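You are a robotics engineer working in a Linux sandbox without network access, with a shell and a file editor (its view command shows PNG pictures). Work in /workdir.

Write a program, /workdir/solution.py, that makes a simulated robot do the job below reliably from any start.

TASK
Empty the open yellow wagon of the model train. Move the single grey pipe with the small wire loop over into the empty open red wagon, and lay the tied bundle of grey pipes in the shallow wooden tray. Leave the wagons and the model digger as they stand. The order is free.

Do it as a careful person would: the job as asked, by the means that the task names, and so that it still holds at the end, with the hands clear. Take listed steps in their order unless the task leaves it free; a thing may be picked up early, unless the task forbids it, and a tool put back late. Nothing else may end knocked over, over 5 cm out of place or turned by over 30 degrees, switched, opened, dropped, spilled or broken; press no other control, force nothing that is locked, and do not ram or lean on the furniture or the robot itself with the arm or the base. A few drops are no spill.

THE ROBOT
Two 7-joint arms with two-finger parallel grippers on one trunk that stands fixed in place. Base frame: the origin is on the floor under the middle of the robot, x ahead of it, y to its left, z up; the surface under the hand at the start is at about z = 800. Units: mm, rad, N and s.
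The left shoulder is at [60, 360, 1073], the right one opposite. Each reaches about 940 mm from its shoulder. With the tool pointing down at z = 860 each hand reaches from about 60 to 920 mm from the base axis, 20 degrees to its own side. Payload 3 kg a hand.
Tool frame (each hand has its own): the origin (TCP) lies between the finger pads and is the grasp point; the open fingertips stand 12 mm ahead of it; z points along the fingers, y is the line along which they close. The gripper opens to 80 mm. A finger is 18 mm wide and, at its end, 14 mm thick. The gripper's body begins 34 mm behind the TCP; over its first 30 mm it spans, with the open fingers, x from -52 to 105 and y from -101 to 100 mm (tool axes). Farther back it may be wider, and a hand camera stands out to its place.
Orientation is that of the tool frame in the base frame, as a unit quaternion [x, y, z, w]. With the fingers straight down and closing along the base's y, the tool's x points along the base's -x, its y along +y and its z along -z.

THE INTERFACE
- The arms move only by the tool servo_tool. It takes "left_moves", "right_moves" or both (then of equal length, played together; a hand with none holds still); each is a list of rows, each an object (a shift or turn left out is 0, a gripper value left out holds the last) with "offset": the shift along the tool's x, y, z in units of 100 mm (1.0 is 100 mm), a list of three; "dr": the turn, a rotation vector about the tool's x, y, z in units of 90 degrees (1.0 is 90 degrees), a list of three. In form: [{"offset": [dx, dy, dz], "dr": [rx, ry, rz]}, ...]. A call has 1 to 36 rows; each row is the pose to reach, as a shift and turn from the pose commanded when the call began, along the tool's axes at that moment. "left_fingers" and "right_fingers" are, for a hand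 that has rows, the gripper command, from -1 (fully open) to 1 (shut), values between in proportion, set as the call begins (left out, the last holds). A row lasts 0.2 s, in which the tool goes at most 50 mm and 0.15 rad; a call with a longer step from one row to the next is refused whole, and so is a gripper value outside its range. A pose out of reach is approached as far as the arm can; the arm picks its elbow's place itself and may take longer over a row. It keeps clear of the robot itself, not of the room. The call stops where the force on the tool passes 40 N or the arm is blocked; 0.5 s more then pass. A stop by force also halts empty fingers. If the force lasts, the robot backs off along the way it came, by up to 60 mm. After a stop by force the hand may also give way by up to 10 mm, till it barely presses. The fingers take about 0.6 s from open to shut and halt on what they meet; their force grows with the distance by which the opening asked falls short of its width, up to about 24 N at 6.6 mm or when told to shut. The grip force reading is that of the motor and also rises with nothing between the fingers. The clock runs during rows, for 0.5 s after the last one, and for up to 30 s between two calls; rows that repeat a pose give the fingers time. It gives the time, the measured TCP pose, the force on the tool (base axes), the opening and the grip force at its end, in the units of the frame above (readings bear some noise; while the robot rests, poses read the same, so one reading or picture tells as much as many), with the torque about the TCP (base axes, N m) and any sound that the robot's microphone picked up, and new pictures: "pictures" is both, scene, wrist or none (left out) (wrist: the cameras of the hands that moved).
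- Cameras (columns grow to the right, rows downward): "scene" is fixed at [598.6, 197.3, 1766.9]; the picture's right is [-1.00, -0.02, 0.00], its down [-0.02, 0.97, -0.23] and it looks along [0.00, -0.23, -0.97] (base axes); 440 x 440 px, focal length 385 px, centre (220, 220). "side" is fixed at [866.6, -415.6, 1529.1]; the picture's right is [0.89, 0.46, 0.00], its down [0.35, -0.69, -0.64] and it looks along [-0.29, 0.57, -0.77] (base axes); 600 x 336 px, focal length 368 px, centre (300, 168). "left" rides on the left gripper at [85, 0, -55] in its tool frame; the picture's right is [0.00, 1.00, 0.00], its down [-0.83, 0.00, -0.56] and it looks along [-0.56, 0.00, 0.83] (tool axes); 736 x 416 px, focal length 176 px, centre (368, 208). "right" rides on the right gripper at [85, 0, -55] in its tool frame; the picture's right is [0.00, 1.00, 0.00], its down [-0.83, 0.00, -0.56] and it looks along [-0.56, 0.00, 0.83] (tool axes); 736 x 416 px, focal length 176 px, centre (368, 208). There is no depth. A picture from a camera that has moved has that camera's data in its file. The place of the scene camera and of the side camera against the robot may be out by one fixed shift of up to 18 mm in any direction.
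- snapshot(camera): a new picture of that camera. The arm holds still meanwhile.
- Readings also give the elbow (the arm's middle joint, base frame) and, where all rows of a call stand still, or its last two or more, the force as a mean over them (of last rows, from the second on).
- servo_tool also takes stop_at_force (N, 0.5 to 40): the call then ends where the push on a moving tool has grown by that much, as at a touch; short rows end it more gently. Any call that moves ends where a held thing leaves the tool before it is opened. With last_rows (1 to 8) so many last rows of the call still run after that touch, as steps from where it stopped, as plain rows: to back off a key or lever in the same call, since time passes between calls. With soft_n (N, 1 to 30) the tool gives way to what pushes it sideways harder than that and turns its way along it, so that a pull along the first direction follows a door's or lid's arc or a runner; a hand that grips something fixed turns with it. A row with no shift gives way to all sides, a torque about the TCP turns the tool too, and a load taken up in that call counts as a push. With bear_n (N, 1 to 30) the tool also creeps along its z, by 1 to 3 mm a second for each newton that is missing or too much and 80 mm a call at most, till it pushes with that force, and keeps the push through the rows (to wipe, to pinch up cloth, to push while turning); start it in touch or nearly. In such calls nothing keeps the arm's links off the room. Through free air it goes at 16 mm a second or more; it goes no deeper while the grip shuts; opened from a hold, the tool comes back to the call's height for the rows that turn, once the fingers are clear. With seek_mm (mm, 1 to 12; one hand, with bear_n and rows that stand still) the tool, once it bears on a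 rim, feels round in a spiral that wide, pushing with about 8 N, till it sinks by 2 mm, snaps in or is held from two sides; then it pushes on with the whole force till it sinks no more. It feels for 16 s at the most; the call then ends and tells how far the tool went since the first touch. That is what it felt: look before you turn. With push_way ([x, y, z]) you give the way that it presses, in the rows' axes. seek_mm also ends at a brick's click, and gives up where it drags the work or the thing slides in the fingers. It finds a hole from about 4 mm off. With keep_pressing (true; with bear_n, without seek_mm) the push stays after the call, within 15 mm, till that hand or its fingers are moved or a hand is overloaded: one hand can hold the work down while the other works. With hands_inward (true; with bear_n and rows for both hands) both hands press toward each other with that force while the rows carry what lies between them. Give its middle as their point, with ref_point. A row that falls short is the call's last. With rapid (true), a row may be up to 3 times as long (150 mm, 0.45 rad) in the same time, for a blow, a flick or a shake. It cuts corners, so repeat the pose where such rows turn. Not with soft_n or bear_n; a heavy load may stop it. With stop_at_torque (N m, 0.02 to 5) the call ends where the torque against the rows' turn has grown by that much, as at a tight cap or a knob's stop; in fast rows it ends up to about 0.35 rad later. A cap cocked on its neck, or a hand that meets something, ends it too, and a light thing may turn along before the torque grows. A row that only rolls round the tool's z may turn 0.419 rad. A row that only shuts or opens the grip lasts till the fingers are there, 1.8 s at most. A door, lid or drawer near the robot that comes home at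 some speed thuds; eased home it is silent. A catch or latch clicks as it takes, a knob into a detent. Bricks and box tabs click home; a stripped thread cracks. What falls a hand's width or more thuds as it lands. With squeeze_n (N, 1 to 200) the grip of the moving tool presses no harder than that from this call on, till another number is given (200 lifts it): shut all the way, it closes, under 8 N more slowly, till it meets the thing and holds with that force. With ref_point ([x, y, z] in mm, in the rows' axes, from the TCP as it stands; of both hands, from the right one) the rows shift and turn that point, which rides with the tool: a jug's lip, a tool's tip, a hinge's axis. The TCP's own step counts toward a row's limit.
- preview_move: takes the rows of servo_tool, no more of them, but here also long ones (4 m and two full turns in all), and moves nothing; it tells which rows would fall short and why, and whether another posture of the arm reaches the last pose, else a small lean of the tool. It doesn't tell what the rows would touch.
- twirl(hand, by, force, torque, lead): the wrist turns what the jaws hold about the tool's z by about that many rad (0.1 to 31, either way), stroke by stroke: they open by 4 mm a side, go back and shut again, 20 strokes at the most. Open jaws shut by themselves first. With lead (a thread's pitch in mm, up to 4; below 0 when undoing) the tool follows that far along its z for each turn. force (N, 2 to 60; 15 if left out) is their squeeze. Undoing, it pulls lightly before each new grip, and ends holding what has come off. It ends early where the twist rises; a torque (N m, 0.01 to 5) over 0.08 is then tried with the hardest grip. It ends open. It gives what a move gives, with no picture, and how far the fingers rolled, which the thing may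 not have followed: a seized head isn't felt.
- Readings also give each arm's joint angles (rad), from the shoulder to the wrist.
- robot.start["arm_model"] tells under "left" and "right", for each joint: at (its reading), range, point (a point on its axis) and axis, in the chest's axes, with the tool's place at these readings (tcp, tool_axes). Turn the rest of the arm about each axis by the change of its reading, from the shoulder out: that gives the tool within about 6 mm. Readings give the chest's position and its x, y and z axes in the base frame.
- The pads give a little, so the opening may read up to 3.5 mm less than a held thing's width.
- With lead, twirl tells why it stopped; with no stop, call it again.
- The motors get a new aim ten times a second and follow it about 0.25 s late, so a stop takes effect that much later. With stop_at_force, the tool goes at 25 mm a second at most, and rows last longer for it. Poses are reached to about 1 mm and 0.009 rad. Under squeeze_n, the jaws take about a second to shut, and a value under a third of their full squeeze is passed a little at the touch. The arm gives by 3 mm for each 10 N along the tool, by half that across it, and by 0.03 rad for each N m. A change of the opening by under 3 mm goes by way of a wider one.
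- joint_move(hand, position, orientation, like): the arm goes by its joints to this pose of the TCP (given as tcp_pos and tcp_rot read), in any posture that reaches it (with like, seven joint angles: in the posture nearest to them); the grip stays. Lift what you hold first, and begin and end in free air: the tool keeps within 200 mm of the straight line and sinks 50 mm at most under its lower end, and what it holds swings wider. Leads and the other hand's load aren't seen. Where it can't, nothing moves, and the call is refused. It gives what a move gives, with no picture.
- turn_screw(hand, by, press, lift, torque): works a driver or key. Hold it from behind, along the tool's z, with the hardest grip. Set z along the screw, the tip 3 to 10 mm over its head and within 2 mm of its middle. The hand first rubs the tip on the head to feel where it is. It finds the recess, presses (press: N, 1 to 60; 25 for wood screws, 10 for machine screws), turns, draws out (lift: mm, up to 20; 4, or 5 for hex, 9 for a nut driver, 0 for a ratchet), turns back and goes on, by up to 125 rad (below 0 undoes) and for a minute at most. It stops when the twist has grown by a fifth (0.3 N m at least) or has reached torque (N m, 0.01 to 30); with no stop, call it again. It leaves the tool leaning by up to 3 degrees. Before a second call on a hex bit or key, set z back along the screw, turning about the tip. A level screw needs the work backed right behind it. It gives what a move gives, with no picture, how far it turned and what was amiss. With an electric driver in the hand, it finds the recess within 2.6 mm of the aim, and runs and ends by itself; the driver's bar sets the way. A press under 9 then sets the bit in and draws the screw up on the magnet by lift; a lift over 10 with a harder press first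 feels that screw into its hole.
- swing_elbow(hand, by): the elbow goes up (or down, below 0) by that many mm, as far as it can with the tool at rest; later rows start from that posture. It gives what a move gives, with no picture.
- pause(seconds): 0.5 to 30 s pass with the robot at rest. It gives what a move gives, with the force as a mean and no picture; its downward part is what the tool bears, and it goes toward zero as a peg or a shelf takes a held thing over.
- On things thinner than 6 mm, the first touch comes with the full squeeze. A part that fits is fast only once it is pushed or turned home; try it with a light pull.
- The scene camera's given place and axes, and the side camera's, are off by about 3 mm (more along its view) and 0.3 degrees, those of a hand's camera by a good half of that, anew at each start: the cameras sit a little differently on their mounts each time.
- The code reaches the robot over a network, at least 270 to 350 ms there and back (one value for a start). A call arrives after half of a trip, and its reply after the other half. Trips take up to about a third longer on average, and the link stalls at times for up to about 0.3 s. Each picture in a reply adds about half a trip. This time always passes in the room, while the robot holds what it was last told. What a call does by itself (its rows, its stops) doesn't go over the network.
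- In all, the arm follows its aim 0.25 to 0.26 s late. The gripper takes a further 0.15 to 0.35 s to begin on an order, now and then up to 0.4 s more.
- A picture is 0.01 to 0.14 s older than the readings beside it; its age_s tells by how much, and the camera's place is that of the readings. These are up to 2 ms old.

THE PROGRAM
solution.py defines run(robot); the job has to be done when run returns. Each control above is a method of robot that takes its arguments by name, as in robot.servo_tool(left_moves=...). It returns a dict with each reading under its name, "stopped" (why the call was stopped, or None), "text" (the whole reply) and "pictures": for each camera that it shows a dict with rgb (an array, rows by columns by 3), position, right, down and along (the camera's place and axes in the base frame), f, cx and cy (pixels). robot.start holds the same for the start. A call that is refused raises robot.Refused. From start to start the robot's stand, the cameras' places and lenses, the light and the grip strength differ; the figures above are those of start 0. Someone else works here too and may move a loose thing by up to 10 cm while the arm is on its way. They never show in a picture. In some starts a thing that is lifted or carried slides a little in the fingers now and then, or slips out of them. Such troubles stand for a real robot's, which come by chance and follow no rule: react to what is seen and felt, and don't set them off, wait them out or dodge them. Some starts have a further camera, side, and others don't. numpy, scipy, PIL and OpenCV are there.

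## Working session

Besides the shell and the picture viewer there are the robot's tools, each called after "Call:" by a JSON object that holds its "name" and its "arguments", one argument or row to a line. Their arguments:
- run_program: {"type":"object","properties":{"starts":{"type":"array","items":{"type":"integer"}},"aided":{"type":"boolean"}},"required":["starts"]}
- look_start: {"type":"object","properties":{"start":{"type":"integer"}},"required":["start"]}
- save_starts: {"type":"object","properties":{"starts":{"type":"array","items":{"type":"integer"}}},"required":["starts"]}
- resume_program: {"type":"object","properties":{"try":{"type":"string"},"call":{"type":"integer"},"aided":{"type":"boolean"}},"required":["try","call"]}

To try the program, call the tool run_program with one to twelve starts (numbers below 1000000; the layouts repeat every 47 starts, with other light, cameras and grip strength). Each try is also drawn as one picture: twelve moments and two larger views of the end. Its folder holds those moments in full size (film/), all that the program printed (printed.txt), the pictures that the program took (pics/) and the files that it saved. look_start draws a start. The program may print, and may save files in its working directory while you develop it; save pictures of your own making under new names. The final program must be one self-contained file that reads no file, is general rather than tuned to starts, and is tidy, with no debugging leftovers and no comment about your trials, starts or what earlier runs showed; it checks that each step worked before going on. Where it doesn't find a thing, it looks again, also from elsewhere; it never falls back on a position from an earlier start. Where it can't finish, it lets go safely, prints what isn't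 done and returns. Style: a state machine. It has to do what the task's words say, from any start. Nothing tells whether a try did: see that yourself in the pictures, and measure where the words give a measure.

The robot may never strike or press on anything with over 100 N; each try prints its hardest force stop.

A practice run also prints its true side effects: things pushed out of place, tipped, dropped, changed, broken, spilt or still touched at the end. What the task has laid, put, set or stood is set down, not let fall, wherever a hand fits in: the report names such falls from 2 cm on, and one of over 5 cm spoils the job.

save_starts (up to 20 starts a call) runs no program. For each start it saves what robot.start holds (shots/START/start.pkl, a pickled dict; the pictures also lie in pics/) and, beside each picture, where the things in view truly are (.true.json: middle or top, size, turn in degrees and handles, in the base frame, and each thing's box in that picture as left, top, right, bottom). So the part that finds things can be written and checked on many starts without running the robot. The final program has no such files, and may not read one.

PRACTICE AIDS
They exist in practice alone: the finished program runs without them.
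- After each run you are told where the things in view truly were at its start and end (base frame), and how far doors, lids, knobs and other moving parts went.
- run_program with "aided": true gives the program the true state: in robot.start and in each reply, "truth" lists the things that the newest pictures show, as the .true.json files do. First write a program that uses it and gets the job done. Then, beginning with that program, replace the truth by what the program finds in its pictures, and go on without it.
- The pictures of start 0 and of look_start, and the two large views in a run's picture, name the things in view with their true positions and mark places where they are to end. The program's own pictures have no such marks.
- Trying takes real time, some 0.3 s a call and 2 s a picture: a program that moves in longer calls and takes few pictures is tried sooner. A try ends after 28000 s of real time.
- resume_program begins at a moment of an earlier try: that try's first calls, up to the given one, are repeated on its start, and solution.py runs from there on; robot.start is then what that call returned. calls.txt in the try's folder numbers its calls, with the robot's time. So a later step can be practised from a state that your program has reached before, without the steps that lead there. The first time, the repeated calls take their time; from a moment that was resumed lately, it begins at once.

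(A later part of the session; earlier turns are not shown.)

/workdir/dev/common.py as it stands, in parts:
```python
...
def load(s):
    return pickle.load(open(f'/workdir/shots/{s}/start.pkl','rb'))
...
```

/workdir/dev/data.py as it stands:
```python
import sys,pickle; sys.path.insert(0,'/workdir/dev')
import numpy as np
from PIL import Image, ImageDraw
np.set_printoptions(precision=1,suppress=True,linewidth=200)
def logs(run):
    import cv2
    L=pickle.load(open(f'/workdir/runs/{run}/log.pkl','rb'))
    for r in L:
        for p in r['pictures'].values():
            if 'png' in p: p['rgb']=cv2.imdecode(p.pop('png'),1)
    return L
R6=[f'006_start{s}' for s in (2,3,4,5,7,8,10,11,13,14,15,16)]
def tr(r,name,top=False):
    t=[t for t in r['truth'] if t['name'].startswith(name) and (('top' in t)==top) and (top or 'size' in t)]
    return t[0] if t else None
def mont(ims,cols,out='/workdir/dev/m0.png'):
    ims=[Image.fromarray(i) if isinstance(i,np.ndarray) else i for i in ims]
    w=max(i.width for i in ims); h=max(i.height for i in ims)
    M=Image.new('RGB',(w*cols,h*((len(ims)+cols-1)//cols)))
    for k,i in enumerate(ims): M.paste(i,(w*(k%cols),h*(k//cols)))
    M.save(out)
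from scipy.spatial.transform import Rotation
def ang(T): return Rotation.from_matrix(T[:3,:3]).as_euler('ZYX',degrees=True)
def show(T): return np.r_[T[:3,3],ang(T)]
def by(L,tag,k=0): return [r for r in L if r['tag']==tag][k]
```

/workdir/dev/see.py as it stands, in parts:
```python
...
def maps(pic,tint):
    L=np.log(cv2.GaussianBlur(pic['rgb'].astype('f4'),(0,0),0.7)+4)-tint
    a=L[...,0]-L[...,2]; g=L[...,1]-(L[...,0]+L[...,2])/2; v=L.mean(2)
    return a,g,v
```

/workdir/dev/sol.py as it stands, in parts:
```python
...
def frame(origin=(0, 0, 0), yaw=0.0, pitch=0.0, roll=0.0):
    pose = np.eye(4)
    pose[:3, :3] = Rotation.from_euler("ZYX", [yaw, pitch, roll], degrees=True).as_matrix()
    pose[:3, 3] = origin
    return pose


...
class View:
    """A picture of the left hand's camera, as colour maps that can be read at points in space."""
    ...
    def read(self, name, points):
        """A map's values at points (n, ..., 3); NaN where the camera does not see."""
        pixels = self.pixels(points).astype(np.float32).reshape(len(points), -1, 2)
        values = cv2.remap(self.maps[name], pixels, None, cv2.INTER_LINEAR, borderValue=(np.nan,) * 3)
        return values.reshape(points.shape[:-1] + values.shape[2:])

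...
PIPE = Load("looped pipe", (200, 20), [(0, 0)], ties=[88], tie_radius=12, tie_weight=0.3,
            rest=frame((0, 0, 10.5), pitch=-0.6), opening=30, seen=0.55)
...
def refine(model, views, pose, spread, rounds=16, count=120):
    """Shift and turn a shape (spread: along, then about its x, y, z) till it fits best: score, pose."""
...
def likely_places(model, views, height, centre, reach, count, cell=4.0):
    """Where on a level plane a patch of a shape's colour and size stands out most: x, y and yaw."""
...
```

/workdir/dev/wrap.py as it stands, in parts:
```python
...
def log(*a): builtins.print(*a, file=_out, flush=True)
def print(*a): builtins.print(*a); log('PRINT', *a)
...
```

Call:
{"name": "run_program", "arguments": {
  "starts": [50,51,52,53,54],
  "aided": true
}}

```text
start 50: the program ran to its end; ended at 534 s after 179 calls; force stops 0; side effects: none; picture: runs/027_start50/film.png
truly, at the start (base frame, mm): pipe with the small wire loop middle [713.0, 245.0, 871.0], turned -90.0 degrees; red wagon bed top [694.0, -76.0, 852.0], turned -90.0 degrees; tied bundle of pipes middle [677.0, 233.0, 872.0], turned -90.0 degrees; pipe tray top [450.0, -100.0, 803.0], turned -90.0 degrees; lifting hook middle [708.0, -57.0, 983.0], turned to -0.0 degrees (shut 0.0, open 70.0); bucket link middle [720.0, -60.0, 1012.0], turned to 0.0 degrees (shut 0.0, open 80.0); digger coupler middle [727.0, -61.0, 996.0], turned to -0.0 degrees (shut 0.0, open 22.0); bucket rocker middle [732.0, -63.0, 1019.0], turned to -0.0 degrees (shut 0.0, open 80.0); brown digger bucket middle [731.0, -63.0, 969.0], turned -117.0 degrees; servo push rod middle [750.0, -82.0, 1043.0], turned to 0.0 degrees (shut 0.0, open 80.0); digger stick middle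 [771.0, -73.0, 1053.0], turned to -0.0 degrees (shut 0.0, open 28.0); red wagon coupling loop middle [694.0, -222.0, 833.0], turned to -0.0 degrees (shut 0.0, open 50.0); red wagon middle [694.0, -75.0, 840.0], turned -90.0 degrees; yellow wagon middle [694.0, 228.0, 840.0], turned -90.0 degrees; pipe tray middle [450.0, -100.0, 810.0], turned -90.0 degrees; digger boom middle [817.0, -84.0, 991.0], turned to 20.0 degrees (shut 0.0, open 24.0)
truly, at the end (base frame, mm): pipe with the small wire loop middle [687.0, -66.0, 869.0], turned -89.0 degrees; red wagon bed top [694.0, -77.0, 852.0], turned -90.0 degrees; tied bundle of pipes middle [450.0, -100.0, 824.0], turned -90.0 degrees; pipe tray top [450.0, -100.0, 803.0], turned -90.0 degrees; bucket link middle [720.0, -60.0, 1012.0], turned to 0.0 degrees (shut 0.0, open 80.0); yellow wagon middle [694.0, 228.0, 840.0], turned -90.0 degrees; bucket rocker middle [732.0, -63.0, 1019.0], turned to -0.0 degrees (shut 0.0, open 80.0); digger coupler middle [727.0, -61.0, 996.0], turned to -0.0 degrees (shut 0.0, open 22.0); yellow wagon coupling loop middle [694.0, 81.0, 833.0], turned to -0.0 degrees (shut 0.0, open 50.0); brown digger bucket middle [731.0, -63.0, 969.0], turned -117.0 degrees; yellow wagon first wheelset middle [694.0, 112.0, 823.0], turned to 0.9 degrees (shut 0.0, open 360.0); servo push rod middle [750.0, -82.0, 1043.0], turned to 0.0 degrees (shut 0.0, open 80.0); red wagon fourth wheelset middle [694.0, 37.0, 823.0], turned to 3.1 degrees (shut 0.0, open 360.0); pipe tray middle [450.0, -100.0, 810.0], turned -90.0 degrees; digger stick middle [771.0, -73.0, 1053.0], turned to -0.0 degrees (shut 0.0, open 28.0); green locomotive middle [694.0, -619.0, 871.0], turned -90.0 degrees
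truly, parts that move: lifting hook turns from 0 (shut) to 70 (open) degrees: -0 at the start, -0 to -0 on the way, -0 at the end; bucket link turns from 0 (shut) to 80 (open) degrees: 0 at the start, 0 to 0 on the way, 0 at the end; digger coupler turns from 0 (shut) to 22 (open) degrees: -0 at the start, -0 to -0 on the way, -0 at the end; bucket rocker turns from 0 (shut) to 80 (open) degrees: -0 at the start, -0 to -0 on the way, -0 at the end; servo push rod turns from 0 (shut) to 80 (open) degrees: 0 at the start, 0 to 0 on the way, 0 at the end; digger stick turns from 0 (shut) to 28 (open) degrees: -0 at the start, -0 to -0 on the way, -0 at the end; red wagon coupling loop turns from 0 (shut) to 50 (open) degrees: -0 at the start, -0 to -0 on the way, -0 at the end; digger boom turns from 0 (shut) to 24 (open) degrees: 20 at the start, 20 to 20 on the way, 20 at the end
Trouble: the looped pipe slipped out of the fingers.

start 51: the program ran to its end; ended at 624 s after 185 calls; force stops 0; side effects: looped pipe was dropped, not set down; picture: runs/027_start51/film.png
truly, at the start (base frame, mm): pipe with the small wire loop middle [713.0, 195.0, 871.0], turned -90.0 degrees; red wagon bed top [694.0, -126.0, 852.0], turned -90.0 degrees; tied bundle of pipes middle [677.0, 183.0, 872.0], turned -90.0 degrees; pipe tray top [450.0, -150.0, 803.0], turned -90.0 degrees; bucket link middle [720.0, -110.0, 1012.0], turned to 0.0 degrees (shut 0.0, open 80.0); bucket rocker middle [732.0, -113.0, 1019.0], turned to -0.0 degrees (shut 0.0, open 80.0); digger coupler middle [727.0, -111.0, 996.0], turned to -0.0 degrees (shut 0.0, open 22.0); servo push rod middle [750.0, -132.0, 1043.0], turned to 0.0 degrees (shut 0.0, open 80.0);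 brown digger bucket middle [731.0, -113.0, 969.0], turned -117.0 degrees; digger stick middle [771.0, -123.0, 1053.0], turned to -0.0 degrees (shut 0.0, open 28.0); stick servo horn middle [804.0, -131.0, 1048.0], turned to -0.0 degrees (shut 0.0, open 80.0); stick push rod middle [806.0, -130.0, 1073.0], turned to 0.0 degrees (shut 0.0, open 80.0); red wagon middle [694.0, -125.0, 840.0], turned -90.0 degrees; digger boom middle [817.0, -134.0, 991.0], turned to 20.0 degrees (shut 0.0, open 24.0); red wagon coupling loop middle [694.0, -272.0, 833.0], turned to -0.0 degrees (shut 0.0, open 50.0); red wagon second wheelset middle [694.0, -188.0, 823.0], turned to 0.0 degrees (shut 0.0, open 360.0)
truly, at the end (base frame, mm): pipe with the small wire loop middle [642.0, 111.0, 818.0], turned -92.0 degrees; red wagon bed top [694.0, -126.0, 852.0], turned -90.0 degrees; tied bundle of pipes middle [453.0, -149.0, 824.0], turned -90.0 degrees; pipe tray top [450.0, -150.0, 803.0], turned -90.0 degrees; yellow wagon middle [694.0, 178.0, 840.0], turned -90.0 degrees; yellow wagon first wheelset middle [694.0, 62.0, 823.0], turned to 0.0 degrees (shut 0.0, open 360.0); bucket link middle [720.0, -110.0, 1012.0], turned to 0.0 degrees (shut 0.0, open 80.0); bucket rocker middle [732.0, -113.0, 1019.0], turned to -0.0 degrees (shut 0.0, open 80.0); digger coupler middle [727.0, -111.0, 996.0], turned to -0.0 degrees (shut 0.0, open 22.0); brown digger bucket middle [731.0, -113.0, 969.0], turned -117.0 degrees; red wagon fourth wheelset middle [694.0, -12.0, 823.0], turned to 0.0 degrees (shut 0.0, open 360.0); servo push rod middle [750.0, -132.0, 1043.0], turned to 0.0 degrees (shut 0.0, open 80.0); model yard hut middle [791.0, 214.0, 875.0], turned -90.0 degrees; pipe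 tray middle [450.0, -150.0, 810.0], turned -90.0 degrees; green locomotive middle [694.0, -669.0, 871.0], turned -90.0 degrees; digger stick middle [771.0, -123.0, 1053.0], turned to -0.0 degrees (shut 0.0, open 28.0)
truly, parts that move: bucket link turns from 0 (shut) to 80 (open) degrees: 0 at the start, 0 to 0 on the way, 0 at the end; bucket rocker turns from 0 (shut) to 80 (open) degrees: -0 at the start, -0 to -0 on the way, -0 at the end; digger coupler turns from 0 (shut) to 22 (open) degrees: -0 at the start, -0 to -0 on the way, -0 at the end; servo push rod turns from 0 (shut) to 80 (open) degrees: 0 at the start, 0 to 0 on the way, 0 at the end; digger stick turns from 0 (shut) to 28 (open) degrees: -0 at the start, -0 to -0 on the way, -0 at the end; stick servo horn turns from 0 (shut) to 80 (open) degrees: -0 at the start, -0 to -0 on the way, -0 at the end; stick push rod turns from 0 (shut) to 80 (open) degrees: 0 at the start, 0 to 0 on the way, 0 at the end; digger boom turns from 0 (shut) to 24 (open) degrees: 20 at the start, 20 to 20 on the way, 20 at the end
Trouble: the looped pipe slipped out of the fingers.
Trouble: the looped pipe slipped out of the fingers.
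Not done: the looped pipe; the hand has no room to grip it.

start 52: the program ran to its end; ended at 288 s after 113 calls; force stops 0; side effects: looped pipe was dropped, not set down; picture: runs/027_start52/film.png
truly, at the start (base frame, mm): pipe with the small wire loop middle [663.0, 195.0, 871.0], turned -90.0 degrees; red wagon bed top [644.0, -126.0, 852.0], turned -90.0 degrees; tied bundle of pipes middle [627.0, 184.0, 872.0], turned -90.0 degrees; pipe tray top [400.0, -150.0, 803.0], turned -90.0 degrees; servo push rod middle [700.0, -132.0, 1043.0], turned to 0.0 degrees (shut 0.0, open 80.0); bucket link middle [670.0, -109.0, 1012.0], turned to 0.0 degrees (shut 0.0, open 80.0); bucket rocker middle [682.0, -112.0, 1019.0], turned to -0.0 degrees (shut 0.0, open 80.0); lifting hook middle [658.0, -107.0, 983.0], turned to -0.0 degrees (shut 0.0, open 70.0); digger coupler middle [677.0, -111.0, 996.0], turned to -0.0 degrees (shut 0.0, open 22.0); digger stick middle [721.0, -123.0, 1053.0], turned to -0.0 degrees (shut 0.0, open 28.0); brown digger bucket middle [681.0, -112.0, 969.0], turned -117.0 degrees; yellow wagon middle [644.0, 178.0, 840.0], turned -90.0 degrees; yellow wagon fourth wheelset middle [644.0, 291.0, 823.0], turned to -0.0 degrees (shut 0.0, open 360.0); digger boom middle [767.0, -133.0, 991.0], turned to 20.0 degrees (shut 0.0, open 24.0); red wagon coupling loop middle [644.0, -271.0, 833.0], turned to -0.0 degrees (shut 0.0, open 50.0); red wagon middle [644.0, -125.0, 840.0], turned -90.0 degrees
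truly, at the end (base frame, mm): pipe with the small wire loop middle [573.0, 134.0, 818.0], turned -90.0 degrees; red wagon bed top [644.0, -126.0, 852.0], turned -90.0 degrees; tied bundle of pipes middle [400.0, -151.0, 824.0], turned -90.0 degrees; pipe tray top [400.0, -150.0, 803.0], turned -90.0 degrees; yellow wagon middle [644.0, 178.0, 840.0], turned -90.0 degrees; yellow wagon first wheelset middle [644.0, 62.0, 823.0], turned to 0.1 degrees (shut 0.0, open 360.0); yellow wagon coupling loop middle [644.0, 32.0, 833.0], turned to -0.0 degrees (shut 0.0, open 50.0); bucket link middle [670.0, -109.0, 1012.0], turned to 0.0 degrees (shut 0.0, open 80.0); bucket rocker middle [682.0, -112.0, 1019.0], turned to -0.0 degrees (shut 0.0, open 80.0); digger coupler middle [677.0, -111.0, 996.0], turned to -0.0 degrees (shut 0.0, open 22.0); yellow wagon fourth wheelset middle [644.0, 291.0, 823.0], turned to 0.1 degrees (shut 0.0, open 360.0); brown digger bucket middle [681.0, -112.0, 969.0], turned -117.0 degrees; red wagon fourth wheelset middle [644.0, -12.0, 823.0], turned to 0.0 degrees (shut 0.0, open 360.0); model yard hut middle [741.0, 214.0, 875.0], turned -90.0 degrees; servo push rod middle [700.0, -132.0, 1043.0], turned to 0.0 degrees (shut 0.0, open 80.0); digger stick middle [721.0, -123.0, 1053.0], turned to -0.0 degrees (shut 0.0, open 28.0)
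truly, parts that move: servo push rod turns from 0 (shut) to 80 (open) degrees: 0 at the start, 0 to 0 on the way, 0 at the end; bucket link turns from 0 (shut) to 80 (open) degrees: 0 at the start, 0 to 0 on the way, 0 at the end; bucket rocker turns from 0 (shut) to 80 (open) degrees: -0 at the start, -0 to -0 on the way, -0 at the end; lifting hook turns from 0 (shut) to 70 (open) degrees: -0 at the start, -0 to -0 on the way, -0 at the end; digger coupler turns from 0 (shut) to 22 (open) degrees: -0 at the start, -0 to -0 on the way, -0 at the end; digger stick turns from 0 (shut) to 28 (open) degrees: -0 at the start, -0 to -0 on the way, -0 at the end; yellow wagon fourth wheelset turns from 0 (shut) to 360 (open) degrees: -0 at the start, -0 to 0.1 on the way, 0.1 at the end; digger boom turns from 0 (shut) to 24 (open) degrees: 20 at the start, 20 to 20 on the way, 20 at the end
Trouble: the looped pipe slipped out of the fingers.
Not done: the looped pipe; it was not found.

start 53: the program ran to its end; ended at 547 s after 201 calls; force stops 0; side effects: none; picture: runs/027_start53/film.png
truly, at the start (base frame, mm): pipe with the small wire loop middle [763.0, 245.0, 871.0], turned -90.0 degrees; red wagon bed top [744.0, -76.0, 852.0], turned -90.0 degrees; tied bundle of pipes middle [727.0, 233.0, 872.0], turned -90.0 degrees; pipe tray top [500.0, -100.0, 803.0], turned -90.0 degrees; lifting hook middle [758.0, -57.0, 983.0], turned to -0.0 degrees (shut 0.0, open 70.0); bucket link middle [770.0, -60.0, 1012.0], turned to 0.0 degrees (shut 0.0, open 80.0); yellow wagon fourth wheelset middle [744.0, 341.0, 823.0], turned to -0.0 degrees (shut 0.0, open 360.0); bucket rocker middle [782.0, -63.0, 1019.0], turned to -0.0 degrees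 (shut 0.0, open 80.0); digger coupler middle [777.0, -61.0, 996.0], turned to -0.0 degrees (shut 0.0, open 22.0); servo push rod middle [800.0, -82.0, 1043.0], turned to 0.0 degrees (shut 0.0, open 80.0); brown digger bucket middle [781.0, -63.0, 969.0], turned -117.0 degrees; red wagon coupling loop middle [744.0, -222.0, 833.0], turned to -0.0 degrees (shut 0.0, open 50.0); servo horn middle [821.0, -86.0, 1061.0], turned to -0.0 degrees (shut 0.0, open 80.0); red wagon first wheelset middle [744.0, -191.0, 823.0], turned to 0.0 degrees (shut 0.0, open 360.0); digger stick middle [821.0, -73.0, 1053.0], turned to -0.0 degrees (shut 0.0, open 28.0); yellow wagon middle [744.0, 228.0, 840.0], turned -90.0 degrees
truly, at the end (base frame, mm): pipe with the small wire loop middle [734.0, -65.0, 869.0], turned -90.0 degrees; red wagon bed top [744.0, -77.0, 852.0], turned -90.0 degrees; tied bundle of pipes middle [501.0, -97.0, 820.0], turned -89.0 degrees; pipe tray top [500.0, -100.0, 803.0], turned -90.0 degrees; pipe tray middle [500.0, -100.0, 810.0], turned -90.0 degrees; lifting hook middle [758.0, -57.0, 983.0], turned to -0.0 degrees (shut 0.0, open 70.0); bucket link middle [770.0, -60.0, 1012.0], turned to 0.0 degrees (shut 0.0, open 80.0); yellow wagon middle [744.0, 228.0, 840.0], turned -90.0 degrees; yellow wagon coupling loop middle [744.0, 82.0, 833.0], turned to -0.0 degrees (shut 0.0, open 50.0); digger coupler middle [777.0, -61.0, 996.0], turned to -0.0 degrees (shut 0.0, open 22.0); bucket rocker middle [782.0, -63.0, 1019.0], turned to -0.0 degrees (shut 0.0, open 80.0); yellow wagon first wheelset middle [744.0, 112.0, 823.0], turned to -0.1 degrees (shut 0.0, open 360.0); brown digger bucket middle [781.0, -63.0, 969.0], turned -117.0 degrees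; red wagon fourth wheelset middle [744.0, 38.0, 823.0], turned to 0.9 degrees (shut 0.0, open 360.0); servo push rod middle [800.0, -82.0, 1043.0], turned to 0.0 degrees (shut 0.0, open 80.0); yellow wagon third wheelset middle [744.0, 289.0, 823.0], turned to -0.1 degrees (shut 0.0, open 360.0)
truly, parts that move: lifting hook turns from 0 (shut) to 70 (open) degrees: -0 at the start, -0 to -0 on the way, -0 at the end; bucket link turns from 0 (shut) to 80 (open) degrees: 0 at the start, 0 to 0 on the way, 0 at the end; yellow wagon fourth wheelset turns from 0 (shut) to 360 (open) degrees: -0 at the start, -0.3 to -0 on the way, -0.3 at the end; bucket rocker turns from 0 (shut) to 80 (open) degrees: -0 at the start, -0 to -0 on the way, -0 at the end; digger coupler turns from 0 (shut) to 22 (open) degrees: -0 at the start, -0 to -0 on the way, -0 at the end; servo push rod turns from 0 (shut) to 80 (open) degrees: 0 at the start, 0 to 0 on the way, 0 at the end; red wagon coupling loop turns from 0 (shut) to 50 (open) degrees: -0 at the start, -0 to -0 on the way, -0 at the end; servo horn turns from 0 (shut) to 80 (open) degrees: -0 at the start, -0 to -0 on the way, -0 at the end
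Trouble: the tied bundle slipped out of the fingers.
Trouble: the looped pipe slipped out of the fingers.
Trouble: the looped pipe slipped out of the fingers.

start 54: the program ran to its end; ended at 281 s after 115 calls; force stops 0; side effects: looped pipe was dropped, not set down; picture: runs/027_start54/film.png
truly, at the start (base frame, mm): pipe with the small wire loop middle [763.0, 195.0, 871.0], turned -90.0 degrees; red wagon bed top [744.0, -126.0, 852.0], turned -90.0 degrees; tied bundle of pipes middle [727.0, 183.0, 872.0], turned -90.0 degrees; pipe tray top [500.0, -150.0, 803.0], turned -90.0 degrees; lifting hook middle [758.0, -107.0, 983.0], turned to -0.0 degrees (shut 0.0, open 70.0); bucket link middle [770.0, -110.0, 1012.0], turned to 0.0 degrees (shut 0.0, open 80.0); bucket rocker middle [782.0, -113.0, 1019.0], turned to -0.0 degrees (shut 0.0, open 80.0); digger coupler middle [777.0, -111.0, 996.0], turned to -0.0 degrees (shut 0.0, open 22.0); servo push rod middle [800.0, -132.0, 1043.0], turned to 0.0 degrees (shut 0.0, open 80.0); brown digger bucket middle [781.0, -113.0, 969.0], turned -117.0 degrees; digger stick middle [821.0, -123.0, 1053.0], turned to -0.0 degrees (shut 0.0, open 28.0); yellow wagon fourth wheelset middle [744.0, 291.0, 823.0], turned to -0.0 degrees (shut 0.0, open 360.0); red wagon coupling loop middle [744.0, -272.0, 833.0], turned to -0.0 degrees (shut 0.0, open 50.0); pipe tray middle [500.0, -150.0, 810.0], turned -90.0 degrees; yellow wagon middle [744.0, 178.0, 840.0], turned -90.0 degrees; red wagon middle [744.0, -125.0, 840.0], turned -90.0 degrees
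truly, at the end (base frame, mm): pipe with the small wire loop middle [654.0, 161.0, 819.0], turned -90.0 degrees; red wagon bed top [744.0, -126.0, 852.0], turned -90.0 degrees; tied bundle of pipes middle [501.0, -150.0, 824.0], turned -90.0 degrees; pipe tray top [500.0, -150.0, 803.0], turned -90.0 degrees; yellow wagon middle [744.0, 178.0, 840.0], turned -90.0 degrees; yellow wagon first wheelset middle [744.0, 62.0, 823.0], turned to 0.4 degrees (shut 0.0, open 360.0); yellow wagon third wheelset middle [744.0, 239.0, 823.0], turned to 0.4 degrees (shut 0.0, open 360.0); pipe tray middle [500.0, -150.0, 810.0], turned -90.0 degrees; digger coupler middle [777.0, -111.0, 996.0], turned to -0.0 degrees (shut 0.0, open 22.0); bucket rocker middle [782.0, -113.0, 1019.0], turned to -0.0 degrees (shut 0.0, open 80.0); brown digger bucket middle [781.0, -113.0, 969.0], turned -117.0 degrees; red wagon fourth wheelset middle [744.0, -12.0, 823.0], turned to 0.0 degrees (shut 0.0, open 360.0)
truly, parts that move: lifting hook turns from 0 (shut) to 70 (open) degrees: -0 at the start, -0 to -0 on the way, -0 at the end; bucket link turns from 0 (shut) to 80 (open) degrees: 0 at the start, 0 to 0 on the way, 0 at the end; bucket rocker turns from 0 (shut) to 80 (open) degrees: -0 at the start, -0 to -0 on the way, -0 at the end; digger coupler turns from 0 (shut) to 22 (open) degrees: -0 at the start, -0 to -0 on the way, -0 at the end; servo push rod turns from 0 (shut) to 80 (open) degrees: 0 at the start, 0 to 0 on the way, 0 at the end; digger stick turns from 0 (shut) to 28 (open) degrees: -0 at the start, -0 to -0 on the way, -0 at the end; yellow wagon fourth wheelset turns from 0 (shut) to 360 (open) degrees: -0 at the start, -0 to 0.4 on the way, 0.4 at the end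; red wagon coupling loop turns from 0 (shut) to 50 (open) degrees: -0 at the start, -0 to -0 on the way, -0 at the end
Trouble: the looped pipe slipped out of the fingers.
Not done: the looped pipe; it was not found.
```

```bash
cd /workdir/dev; python3 summ.py 027; for s in 52 54; do echo == $s; sed -n '/DROP/,$p' ../runs/027_start$s/out.txt | grep -E "TRUTH pipe|find_load|SEARCH|LOCATE|look" | cut -c1-120 | head -24; done
```

```text
027_start50 Su Sc |b: L A G c9 D L |p: L A L A G c2 REC L A PULL L A PULL L A PULL L A PULL L A G c8 D L ROLL L |b: L W 
    load 1.28 1.16 1.14 1.05 0.58 0.61 0.70 0.76 0.83 0.93 0.92 1.16 | roll 1 0 | sag 1.75 | cloud 2804 | [84 0 6 0 14 180] spot [11 8] 
027_start51 Su Sc |b: L A G c9 D L |p: L A G c REC L A G c2 REC L A PULL L A PULL L A PULL L A Sc L A PULL L A Sc L A |b: L W 
    load 1.30 1.19 1.20 1.11 0.62 0.58 0.58 0.59 0.58 0.57 0.58 1.21 | roll  | sag 1.0 | cloud 3180 2899 3141 | [84 0 6 0 14 180] spot [11 8] 
027_start52 Su Sc |b: L A G c9 D L |p: L A G c2 REC L2 SEARCH L SEARCH L SEARCH L SEARCH L SEARCH L SEARCH |b: L W 
    load 1.35 1.18 1.15 0.57 0.83 0.68 0.64 0.90 0.88 1.16 | roll  | sag 0.0 | cloud 3025 | [84 0 6 0 14 180] spot [11 8] 
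027_start53 Su Sc |b: L A G c2 REC L |p: L A G c REC L A G c2 REC L A PULL L A PULL L A PULL L A G c8 D L |b: L A PULL L A G c7 D L |p: L W 
    load 1.34 0.89 1.25 1.17 0.68 0.78 0.84 0.91 1.01 0.84 1.04 1.12 1.02 | roll 0 0 | sag 2.25 | cloud 3023 | [84 0.6 6 -0.7 7 174 ] spot [11 0]  [-40 0.6 6 0 0 174 ] spot [0 0] 
027_start54 Su Sc |b: L A G c9 D L |p: L A G c2 REC L2 SEARCH L SEARCH L SEARCH L SEARCH L SEARCH L SEARCH |b: L W 
    load 1.31 1.22 1.24 0.48 0.97 0.98 0.92 0.79 0.83 1.19 | roll  | sag 0.0 | cloud 2453 |
== 52
      TRUTH pipe with the small wire loop [572.0, 134.0, 905.0] -90.0 37
      TRUTH pipe with the small wire loop [573.0, 134.0, 818.0] -90.0 36
  83 look t176.0 [567.1 220.7 901.1  91.3  13.8 180. ] o0.0 g29.5 F[0.4, 0.8, 0.4] tw-0.2 
LOCATE looped pipe
  86 look t180.8 [ 606.5  135.4 1029.5   91.4   -0.  -179.8] o79.5 g0.1 F[-0.8, -1.3, -0.4] tw-0.1 
  88 look t183.6 [ 532.3  135.8 1030.1   91.3    0.1  179.9] o79.5 g0.1 F[1.0, 0.5, -0.6] tw-0.1 
    find_load [716.  169.8 856.6 -90.9  -1.3   0. ] 0.57 0.56 0.56 0.56 0.52 0.52
LOCATE looped pipe
SEARCH looped pipe
  90 look t193.6 [ 450.3  151.1 1100.6  179.7   -0.1 -179.9] o79.5 g0.0 F[-0.4, -0.6, 0.3] tw-0.3 
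  92 look t197.4 [ 449.1  -50.1 1098.7 -179.8    0.   179.7] o79.5 g0.1 F[-0.1, 0.6, 0.9] tw-0.4 
    find_load [ 410.4 -172.5  810.4   91.6   -5.2   -0.1] 0.83 0.83 0.81 0.78 0.77 0.75 0.75 0.74 0.74 0.73 0.71 0.70
LOCATE looped pipe
SEARCH looped pipe
  94 look t209.7 [ 450.1  -50.3 1099.7 -179.8   -0.1 -179.9] o79.5 g0.0 F[0.6, 0.1, 0.1] tw-0.4 
  96 look t214.3 [ 521.3  350.1 1099.3  179.7    0.1  179.9] o79.5 g0.1 F[-0.4, 0.3, -0.2] tw-0.2 
    find_load [ 408.2 -168.3  814.1   94.3  -11.1   -0.4] 0.68 0.67 0.63 0.61 0.61 0.60 0.60 0.60 0.59 0.59 0.59 0.58
LOCATE looped pipe
SEARCH looped pipe
  98 look t226.1 [ 520.1  349.9 1099.9 -179.8    0.1  179.9] o79.5 g0.1 F[1.1, -0.3, -0.6] tw-0.2 
  100 look t231.7 [ 399.6 -200.5 1101.2  179.9    0.1 -179.9] o79.5 g0.0 F[0.5, -0.4, -0.4] tw-0.2 
    find_load [ 409.5 -163.2  810.8   90.8   -3.8   -0.1] 0.64 0.64 0.64 0.64 0.59 0.59 0.58 0.58 0.58 0.58 0.58 0.58
LOCATE looped pipe
SEARCH looped pipe
== 54
      TRUTH pipe with the small wire loop [654.0, 161.0, 904.0] -90.0 1
      TRUTH pipe with the small wire loop [654.0, 161.0, 819.0] -90.0 0
  85 look t172.7 [ 651.5  239.8  901.3   90.5   13.8 -179.8] o0.2 g18.8 F[-0.9, 0.3, 0.5] tw-0.7 
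LOCATE looped pipe
  88 look t177.5 [ 690.7  164.4 1031.6   90.9    0.1  179.9] o79.6 g0.0 F[-0.8, -0.2, 0.3] tw-0.5 
  90 look t180.3 [ 615.5  160.3 1030.9   90.4    0.2 -180. ] o79.6 g0.0 F[0.6, -0.5, -0.1] tw-0.5 
    find_load [685.2 191.2 842.4  89.7  -0.3  -0. ] 0.48 0.48 0.48 0.48 0.48 0.48
LOCATE looped pipe
SEARCH looped pipe
  92 look t189.9 [ 447.3  148.9 1096.2  179.9    0.2  179.7] o79.6 g0.1 F[0.2, 0.1, -0.1] tw-0.6 
  94 look t193.4 [ 452.7  -48.9 1101.5  179.9   -0.2  179.9] o79.6 g0.0 F[0.4, 0.0, -0.3] tw-0.8 
    find_load [ 507.2 -170.7  823.6   94.5   -6.3   -0.3] 0.97 0.97 0.89 0.88 0.88 0.87 0.87 0.86 0.86 0.86 0.85 0.84
LOCATE looped pipe
SEARCH looped pipe
  96 look t204.3 [ 449.1  -49.7 1100.   179.9    0.1 -179.7] o79.6 g0.1 F[0.4, 0.1, -0.3] tw-0.8 
  98 look t208.9 [ 517.3  351.  1100.6 -179.8   -0.1  179.8] o79.6 g0.0 F[-0.1, -0.3, -1.1] tw-0.5 
    find_load [ 507.6 -170.1  823.9   95.    -6.8   -0.3] 0.98 0.98 0.98 0.98 0.98 0.98 0.80 0.80 0.80 0.78 0.78 0.78
LOCATE looped pipe
SEARCH looped pipe
  100 look t219.8 [ 520.4  349.7 1099.8 -179.8    0.2 -179.8] o79.6 g0.0 F[-0.3, -0.9, 0.1] tw-0.5 
  102 look t225.1 [ 394.6 -199.6 1099.9  179.7   -0.2 -180. ] o79.6 g0.1 F[0.4, 0.0, -0.5] tw-0.6 
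    find_load [ 510.1 -167.1  816.5   97.   -11.9   -0.8] 0.92 0.92 0.92 0.92 0.92 0.91 0.83 0.83 0.83 0.83 0.83 0.83
LOCATE looped pipe
SEARCH looped pipe
```

```bash
cd /workdir/dev; cat > t28.py <<'E'
from data import *
import sol
from sol import *
ims=[]
for run,ns in (('027_start52',(86,88)),('027_start54',(88,90))):
    L=logs(run); cal=View(L[0]).calibration
    for n in ns:
        r=[r for r in L if r['n']==n][0]; v=View(r,cal)
        rgb=r['pictures']['left']['rgb'][60:340,218:518]
        g=(np.nan_to_num(v.maps['grey'])*255).astype(np.uint8)[60:340,218:518]
        ims+=[np.clip(rgb*1.6,0,255).astype(np.uint8),np.dstack([g]*3)]
mont(ims,4)
E
python3 t28.py
```

```text
(no output)
```

View /workdir/dev/m0.png

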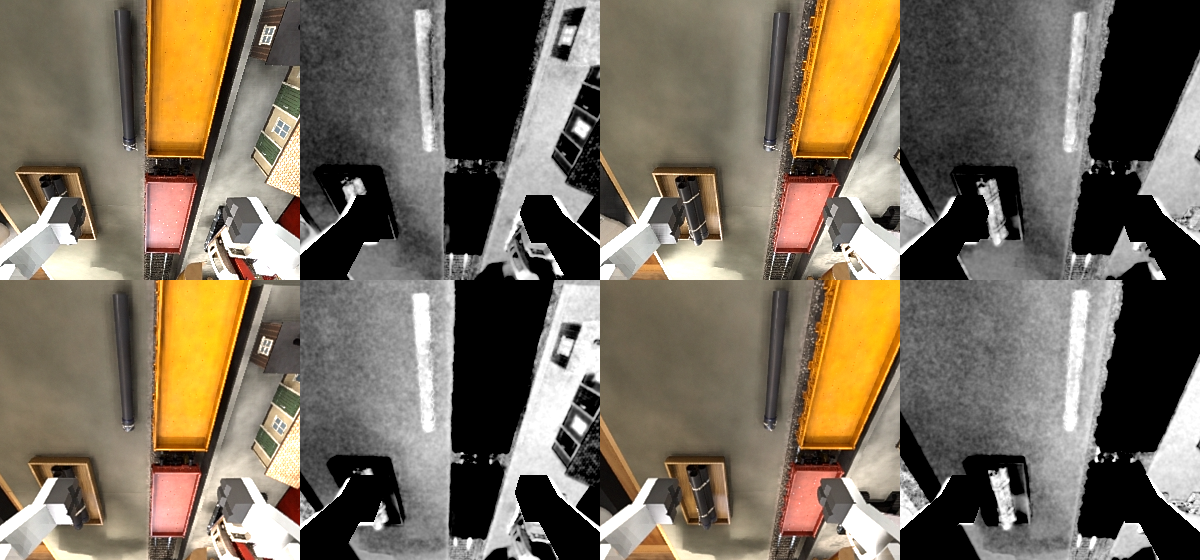

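```bash
cd /workdir/dev; cat > t29.py <<'E'
from data import *
from sol import *
import time
for run,ns in (('027_start52',(86,88)),('027_start54',(88,90)),('027_start52',(90,92)),('027_start54',(92,94))):
    L=logs(run); cal=View(L[0]).calibration
    rs=[r for r in L if r['n'] in ns]; vs=[View(r,cal) for r in rs]
    t=tr(rs[0],'pipe with'); c=np.array(t['centre']); c[2]=810.5
    print(run,ns,c,[ (round(s,2),show(p)) for s,p in [refine(PIPE,vs,frame(c,y),(6,3,5,0,2.5,1.5)) for y in (90,-90)]])
    for g in (3,30,55):
        print('   ',g,[np.round(p).astype(int).tolist() for p in likely_places(PIPE,vs,800+g+10,c,140,6)])
E
python3 t29.py; sed -n '/DROP/,$p' ../runs/027_start51/out.txt | grep -E "TRUTH (pipe|yel)|find_load|plan_pull|PULL|GRASP" | cut -c1-150 | head -40
```

```text
027_start52 (86, 88) [573.  134.  810.5] [(np.float64(0.47), array([567.1, 136.5, 813.9,  90. ,   0.7,  -0. ])), (np.float64(0.52), array([567.2, 136.6, 813.6, -89.8,  -0.9,  -0. ]))]
    3 [[565, 134, -90], [565, 98, -90], [577, 18, -80], [573, 54, -80], [565, 170, -90], [589, 198, -90]]
    30 [[585, 30, -90], [565, 138, -90], [573, 66, -80], [565, 102, -90], [585, 182, -90], [585, 218, -90]]
    55 [[709, 166, -90], [709, 126, -90], [705, 90, 85], [577, 166, 85], [577, 42, -90], [581, 78, -90]]
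027_start54 (88, 90) [654.  161.  810.5] [(np.float64(0.52), array([653.2, 162. , 813. ,  89.8,   1.1,  -0. ])), (np.float64(0.6), array([653.1, 162.5, 813.5, -90.1,  -1.6,   0. ]))]
    3 [[686, 221, -90], [686, 185, -90], [686, 133, -90], [686, 97, -90], [686, 25, -90], [654, 161, -90]]
    30 [[686, 181, -90], [686, 217, -90], [686, 145, -90], [686, 101, -90], [686, 253, -90], [686, 33, -90]]
    55 [[678, 213, -90], [678, 177, -90], [682, 45, -90], [682, 81, -90], [682, 125, -90], [682, 249, -90]]
027_start52 (90, 92) [573.  134.  810.5] [(np.float64(0.59), array([565.4, 134.7, 813.9,  88.7,   2.5,  -0. ])), (np.float64(0.68), array([565.9, 133.7, 813. , -89.6,   0.1,   0. ]))]
    3 [[565, 138, -90], [565, 102, -90], [565, 174, -90], [573, 62, -80], [597, 202, -90], [577, 26, -80]]
    30 [[549, 126, -90], [553, 90, -85], [549, 162, -90], [577, 194, -90], [561, 26, -80], [577, 242, -90]]
    55 [[705, 162, -90], [705, 94, -90], [537, 122, -90], [537, 86, -90], [545, 26, -80], [545, 186, 80]]
027_start54 (92, 94) [654.  161.  810.5] [(np.float64(0.55), array([654.2, 160. , 809.7,  88.6,   2.6,  -0. ])), (np.float64(0.68), array([652.1, 159.1, 812.2, -90.1,  -0.9,   0. ]))]
    3 [[654, 161, -90], [698, 177, -90], [698, 217, -90], [698, 141, -90], [698, 253, -90], [654, 197, -90]]
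    30 [[670, 173, -90], [630, 153, -90], [670, 209, -90], [670, 245, -90], [670, 137, -90], [666, 281, -85]]
    55 [[646, 173, -90], [646, 209, -90], [610, 145, -90], [646, 137, -90], [642, 257, -85], [642, 93, 85]]
      TRUTH pipe with the small wire loop [630.0, 111.0, 905.0] -91.0 1
      TRUTH pipe with the small wire loop [643.0, 111.0, 818.0] -92.0 40
      TRUTH pipe with the small wire loop [642.0, 111.0, 818.0] -92.0 36
    find_load [635.5 112.1 826.7 -90.7   9.5  -0.1] 0.62 0.62 0.62 0.59 0.59 0.59
    plan_pull (array([633.1, 112.1, 845. , 179.3,  15. , 180. ]), array([-45. ,   0.5,  -0. ]))
PULL_CLEAR looped pipe
    find_load [634.6 115.7 830.  -91.4   9.3  -0.1] 0.58 0.58 0.58 0.56 0.56 0.55
    plan_pull (array([631.4,  86.2, 843.5, 178.6,  15. , 180. ]), array([-45. ,   1.1,  -0. ]))
PULL_CLEAR looped pipe
    find_load [634.8 120.5 831.8 -91.5   7.7  -0.1] 0.58 0.55 0.55 0.55 0.54 0.54
    plan_pull (array([632.4, 120.5, 850.1, 178.5,  15. , 180. ]), array([-45. ,   1.2,  -0. ]))
PULL_CLEAR looped pipe
    find_load [634.6 112.7 831.4 -90.8  12.6  -0. ] 0.59 0.59 0.57 0.56 0.56 0.55
    plan_pull None
    find_load [634.6 115.4 829.2 -91.3   9.3  -0.1] 0.58 0.58 0.58 0.56 0.56 0.55
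    plan_pull (array([631.5,  85.8, 842.7, 178.7,  15. , 180. ]), array([-45.,   1.,  -0.]))
PULL_CLEAR looped pipe
    find_load [635.  116.2 829.5 -91.3   8.8  -0. ] 0.57 0.57 0.57 0.55 0.54 0.53
    find_load [634.6 116.  830.6 -91.5   8.2  -0.1] 0.58 0.58 0.56 0.56 0.54 0.54
    find_load [ 453.4 -147.2  834.7  -90.4   -1.1    0.6] 1.21 1.21 1.21 1.21 1.03 0.77
```

```bash
cd /workdir/dev; cp p1.py p1_v26.py; cp p2.py p2_v26.py; cat > mkset.py <<'E'
from data import *
import glob,os,re
from sol import *
out=[]
for d in sorted(glob.glob('/workdir/runs/0[12]*_start*')):
    run=os.path.basename(d)
    if not os.path.exists(d+'/log.pkl') or run[:3] in('026',) or run<'016': continue
    L=pickle.load(open(d+'/log.pkl','rb')); byn={r['n']:r for r in L}
    T=open(d+'/out.txt').read().split('\n'); cur=None; looks=[]
    for l in T:
        w=l.split()
        if not w: continue
        if w[0].isupper() and len(w[0])>3 and not l.startswith(' '): cur=(w[0],w[-1]); looks=[]
        if len(w)>1 and w[1]=='look': looks.append(int(w[0]))
        if w[0]=='find_load' and cur[1]=='pipe' and len(looks)>=2:
            rs=[byn[n] for n in looks[-2:]]
            ts=[t for r in rs[::-1] for t in [tr(r,'pipe with')] if t] if 'truth' in rs[0] else []
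            if ts: out.append(dict(run=run,state=cur[0],rs=rs,first=L[0],truth=ts[0],line=l.strip()))
print(len(out))
for k,o in enumerate(out):
    c=o['truth']['centre']
    if not (868<=c[2]<=872): print(k,o['run'],o['state'][0],c,o['truth']['tilt'],o['line'][10:62])
pickle.dump(out,open('pipeset.pkl','wb'))
E
python3 mkset.py; ls -la pipeset.pkl
```

```text
73
35 027_start50 L [604.0, 166.0, 818.0] 36 [766.3 214.8 851.1 -91.1  -1.7   0. ] 0.58 0.58 0.57
36 027_start50 L [594.0, 168.0, 813.0] 72 [602.5 164.6 808.3 -97.6  -0.8   0. ] 0.61 0.56 0.56
37 027_start50 L [553.0, 177.0, 813.0] 72 [ 561.6  173.1  808.1 -108.1   -1.    -0. ] 0.70 0.7
38 027_start50 L [514.0, 190.0, 813.0] 72 [ 522.   186.   807.3 -108.3   -1.3   -0. ] 0.76 0.7
39 027_start50 L [474.0, 204.0, 813.0] 72 [ 481.7  198.8  807.7 -109.5   -1.1   -0. ] 0.83 0.8
40 027_start50 L [677.0, -66.0, 865.0] 72 [685.3 -69.2 858.9 -89.7  -0.4   0. ] 0.93 0.93 0.88
44 027_start51 L [642.0, 111.0, 818.0] 36 [635.5 112.1 826.7 -90.7   9.5  -0.1] 0.62 0.62 0.62
45 027_start51 L [642.0, 111.0, 818.0] 36 [634.6 115.7 830.  -91.4   9.3  -0.1] 0.58 0.58 0.58
46 027_start51 L [642.0, 111.0, 818.0] 36 [634.8 120.5 831.8 -91.5   7.7  -0.1] 0.58 0.55 0.55
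47 027_start51 L [642.0, 111.0, 818.0] 36 [634.6 112.7 831.4 -90.8  12.6  -0. ] 0.59 0.59 0.57
48 027_start51 L [642.0, 111.0, 818.0] 36 [634.6 115.4 829.2 -91.3   9.3  -0.1] 0.58 0.58 0.58
49 027_start51 L [642.0, 111.0, 818.0] 36 [635.  116.2 829.5 -91.3   8.8  -0. ] 0.57 0.57 0.57
50 027_start51 L [642.0, 111.0, 818.0] 36 [634.6 116.  830.6 -91.5   8.2  -0.1] 0.58 0.58 0.56
52 027_start52 L [573.0, 134.0, 818.0] 36 [716.  169.8 856.6 -90.9  -1.3   0. ] 0.57 0.56 0.56
53 027_start52 S [573.0, 134.0, 818.0] 36 [ 410.4 -172.5  810.4   91.6   -5.2   -0.1] 0.83 0.8
54 027_start52 S [573.0, 134.0, 818.0] 36 [ 408.2 -168.3  814.1   94.3  -11.1   -0.4] 0.68 0.6
55 027_start52 S [573.0, 134.0, 818.0] 36 [ 409.5 -163.2  810.8   90.8   -3.8   -0.1] 0.64 0.6
56 027_start52 S [573.0, 134.0, 818.0] 36 [ 410.2 -166.6  810.5   96.3  -15.    -0.6] 0.90 0.8
57 027_start52 S [573.0, 134.0, 818.0] 36 [ 405.6 -169.5  821.5   94.9   -8.1   -0.4] 0.88 0.8
60 027_start53 L [621.0, 223.0, 813.0] 72 [658.9 188.2 832.6  88.5  -6.5   0. ] 0.68 0.67 0.65
61 027_start53 L [614.0, 223.0, 809.0] 108 [622.7 220.1 811.1 -93.4  -1.2  -0. ] 0.78 0.76 0.74
62 027_start53 L [586.0, 224.0, 818.0] 36 [591.2 221.4 810.  -93.   -0.9  -0. ] 0.84 0.84 0.84
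63 027_start53 L [543.0, 227.0, 818.0] 36 [549.1 224.1 810.  -93.1  -1.2   0. ] 0.91 0.91 0.91
67 027_start54 L [654.0, 161.0, 819.0] 0 [685.2 191.2 842.4  89.7  -0.3  -0. ] 0.48 0.48 0.48
68 027_start54 S [654.0, 161.0, 819.0] 0 [ 507.2 -170.7  823.6   94.5   -6.3   -0.3] 0.97 0.9
69 027_start54 S [654.0, 161.0, 819.0] 0 [ 507.6 -170.1  823.9   95.    -6.8   -0.3] 0.98 0.9
70 027_start54 S [654.0, 161.0, 819.0] 0 [ 510.1 -167.1  816.5   97.   -11.9   -0.8] 0.92 0.9
71 027_start54 S [654.0, 161.0, 819.0] 0 [ 496.4 -156.7  840.8   93.2   -3.    -0.1] 0.79 0.7
72 027_start54 S [654.0, 161.0, 819.0] 0 [ 505.1 -174.   829.2   92.7   -1.8   -0. ] 0.83 0.8
-rw-r--r-- 1 agent agent 70204180 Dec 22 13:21 pipeset.pkl
```

```bash
cd /workdir/dev; cat > t30.py <<'E'
from data import *
from sol import *
import cv2
S=pickle.load(open('pipeset.pkl','rb'))
def dec(r):
    for p in r['pictures'].values():
        if 'png' in p: p['rgb']=cv2.imdecode(p.pop('png'),1)
    return r
ims=[]
for k in map(int,sys.argv[1:]):
    for r in S[k]['rs']:
        ims.append(Image.fromarray(np.clip(dec(r)['pictures']['left']['rgb'][50:260,293:443]*1.6,0,255).astype(np.uint8)).resize((225,315),Image.LANCZOS))
mont(ims,6)
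E
python3 t30.py 35 44 60 36 61 48
```

```text
(no output)
```

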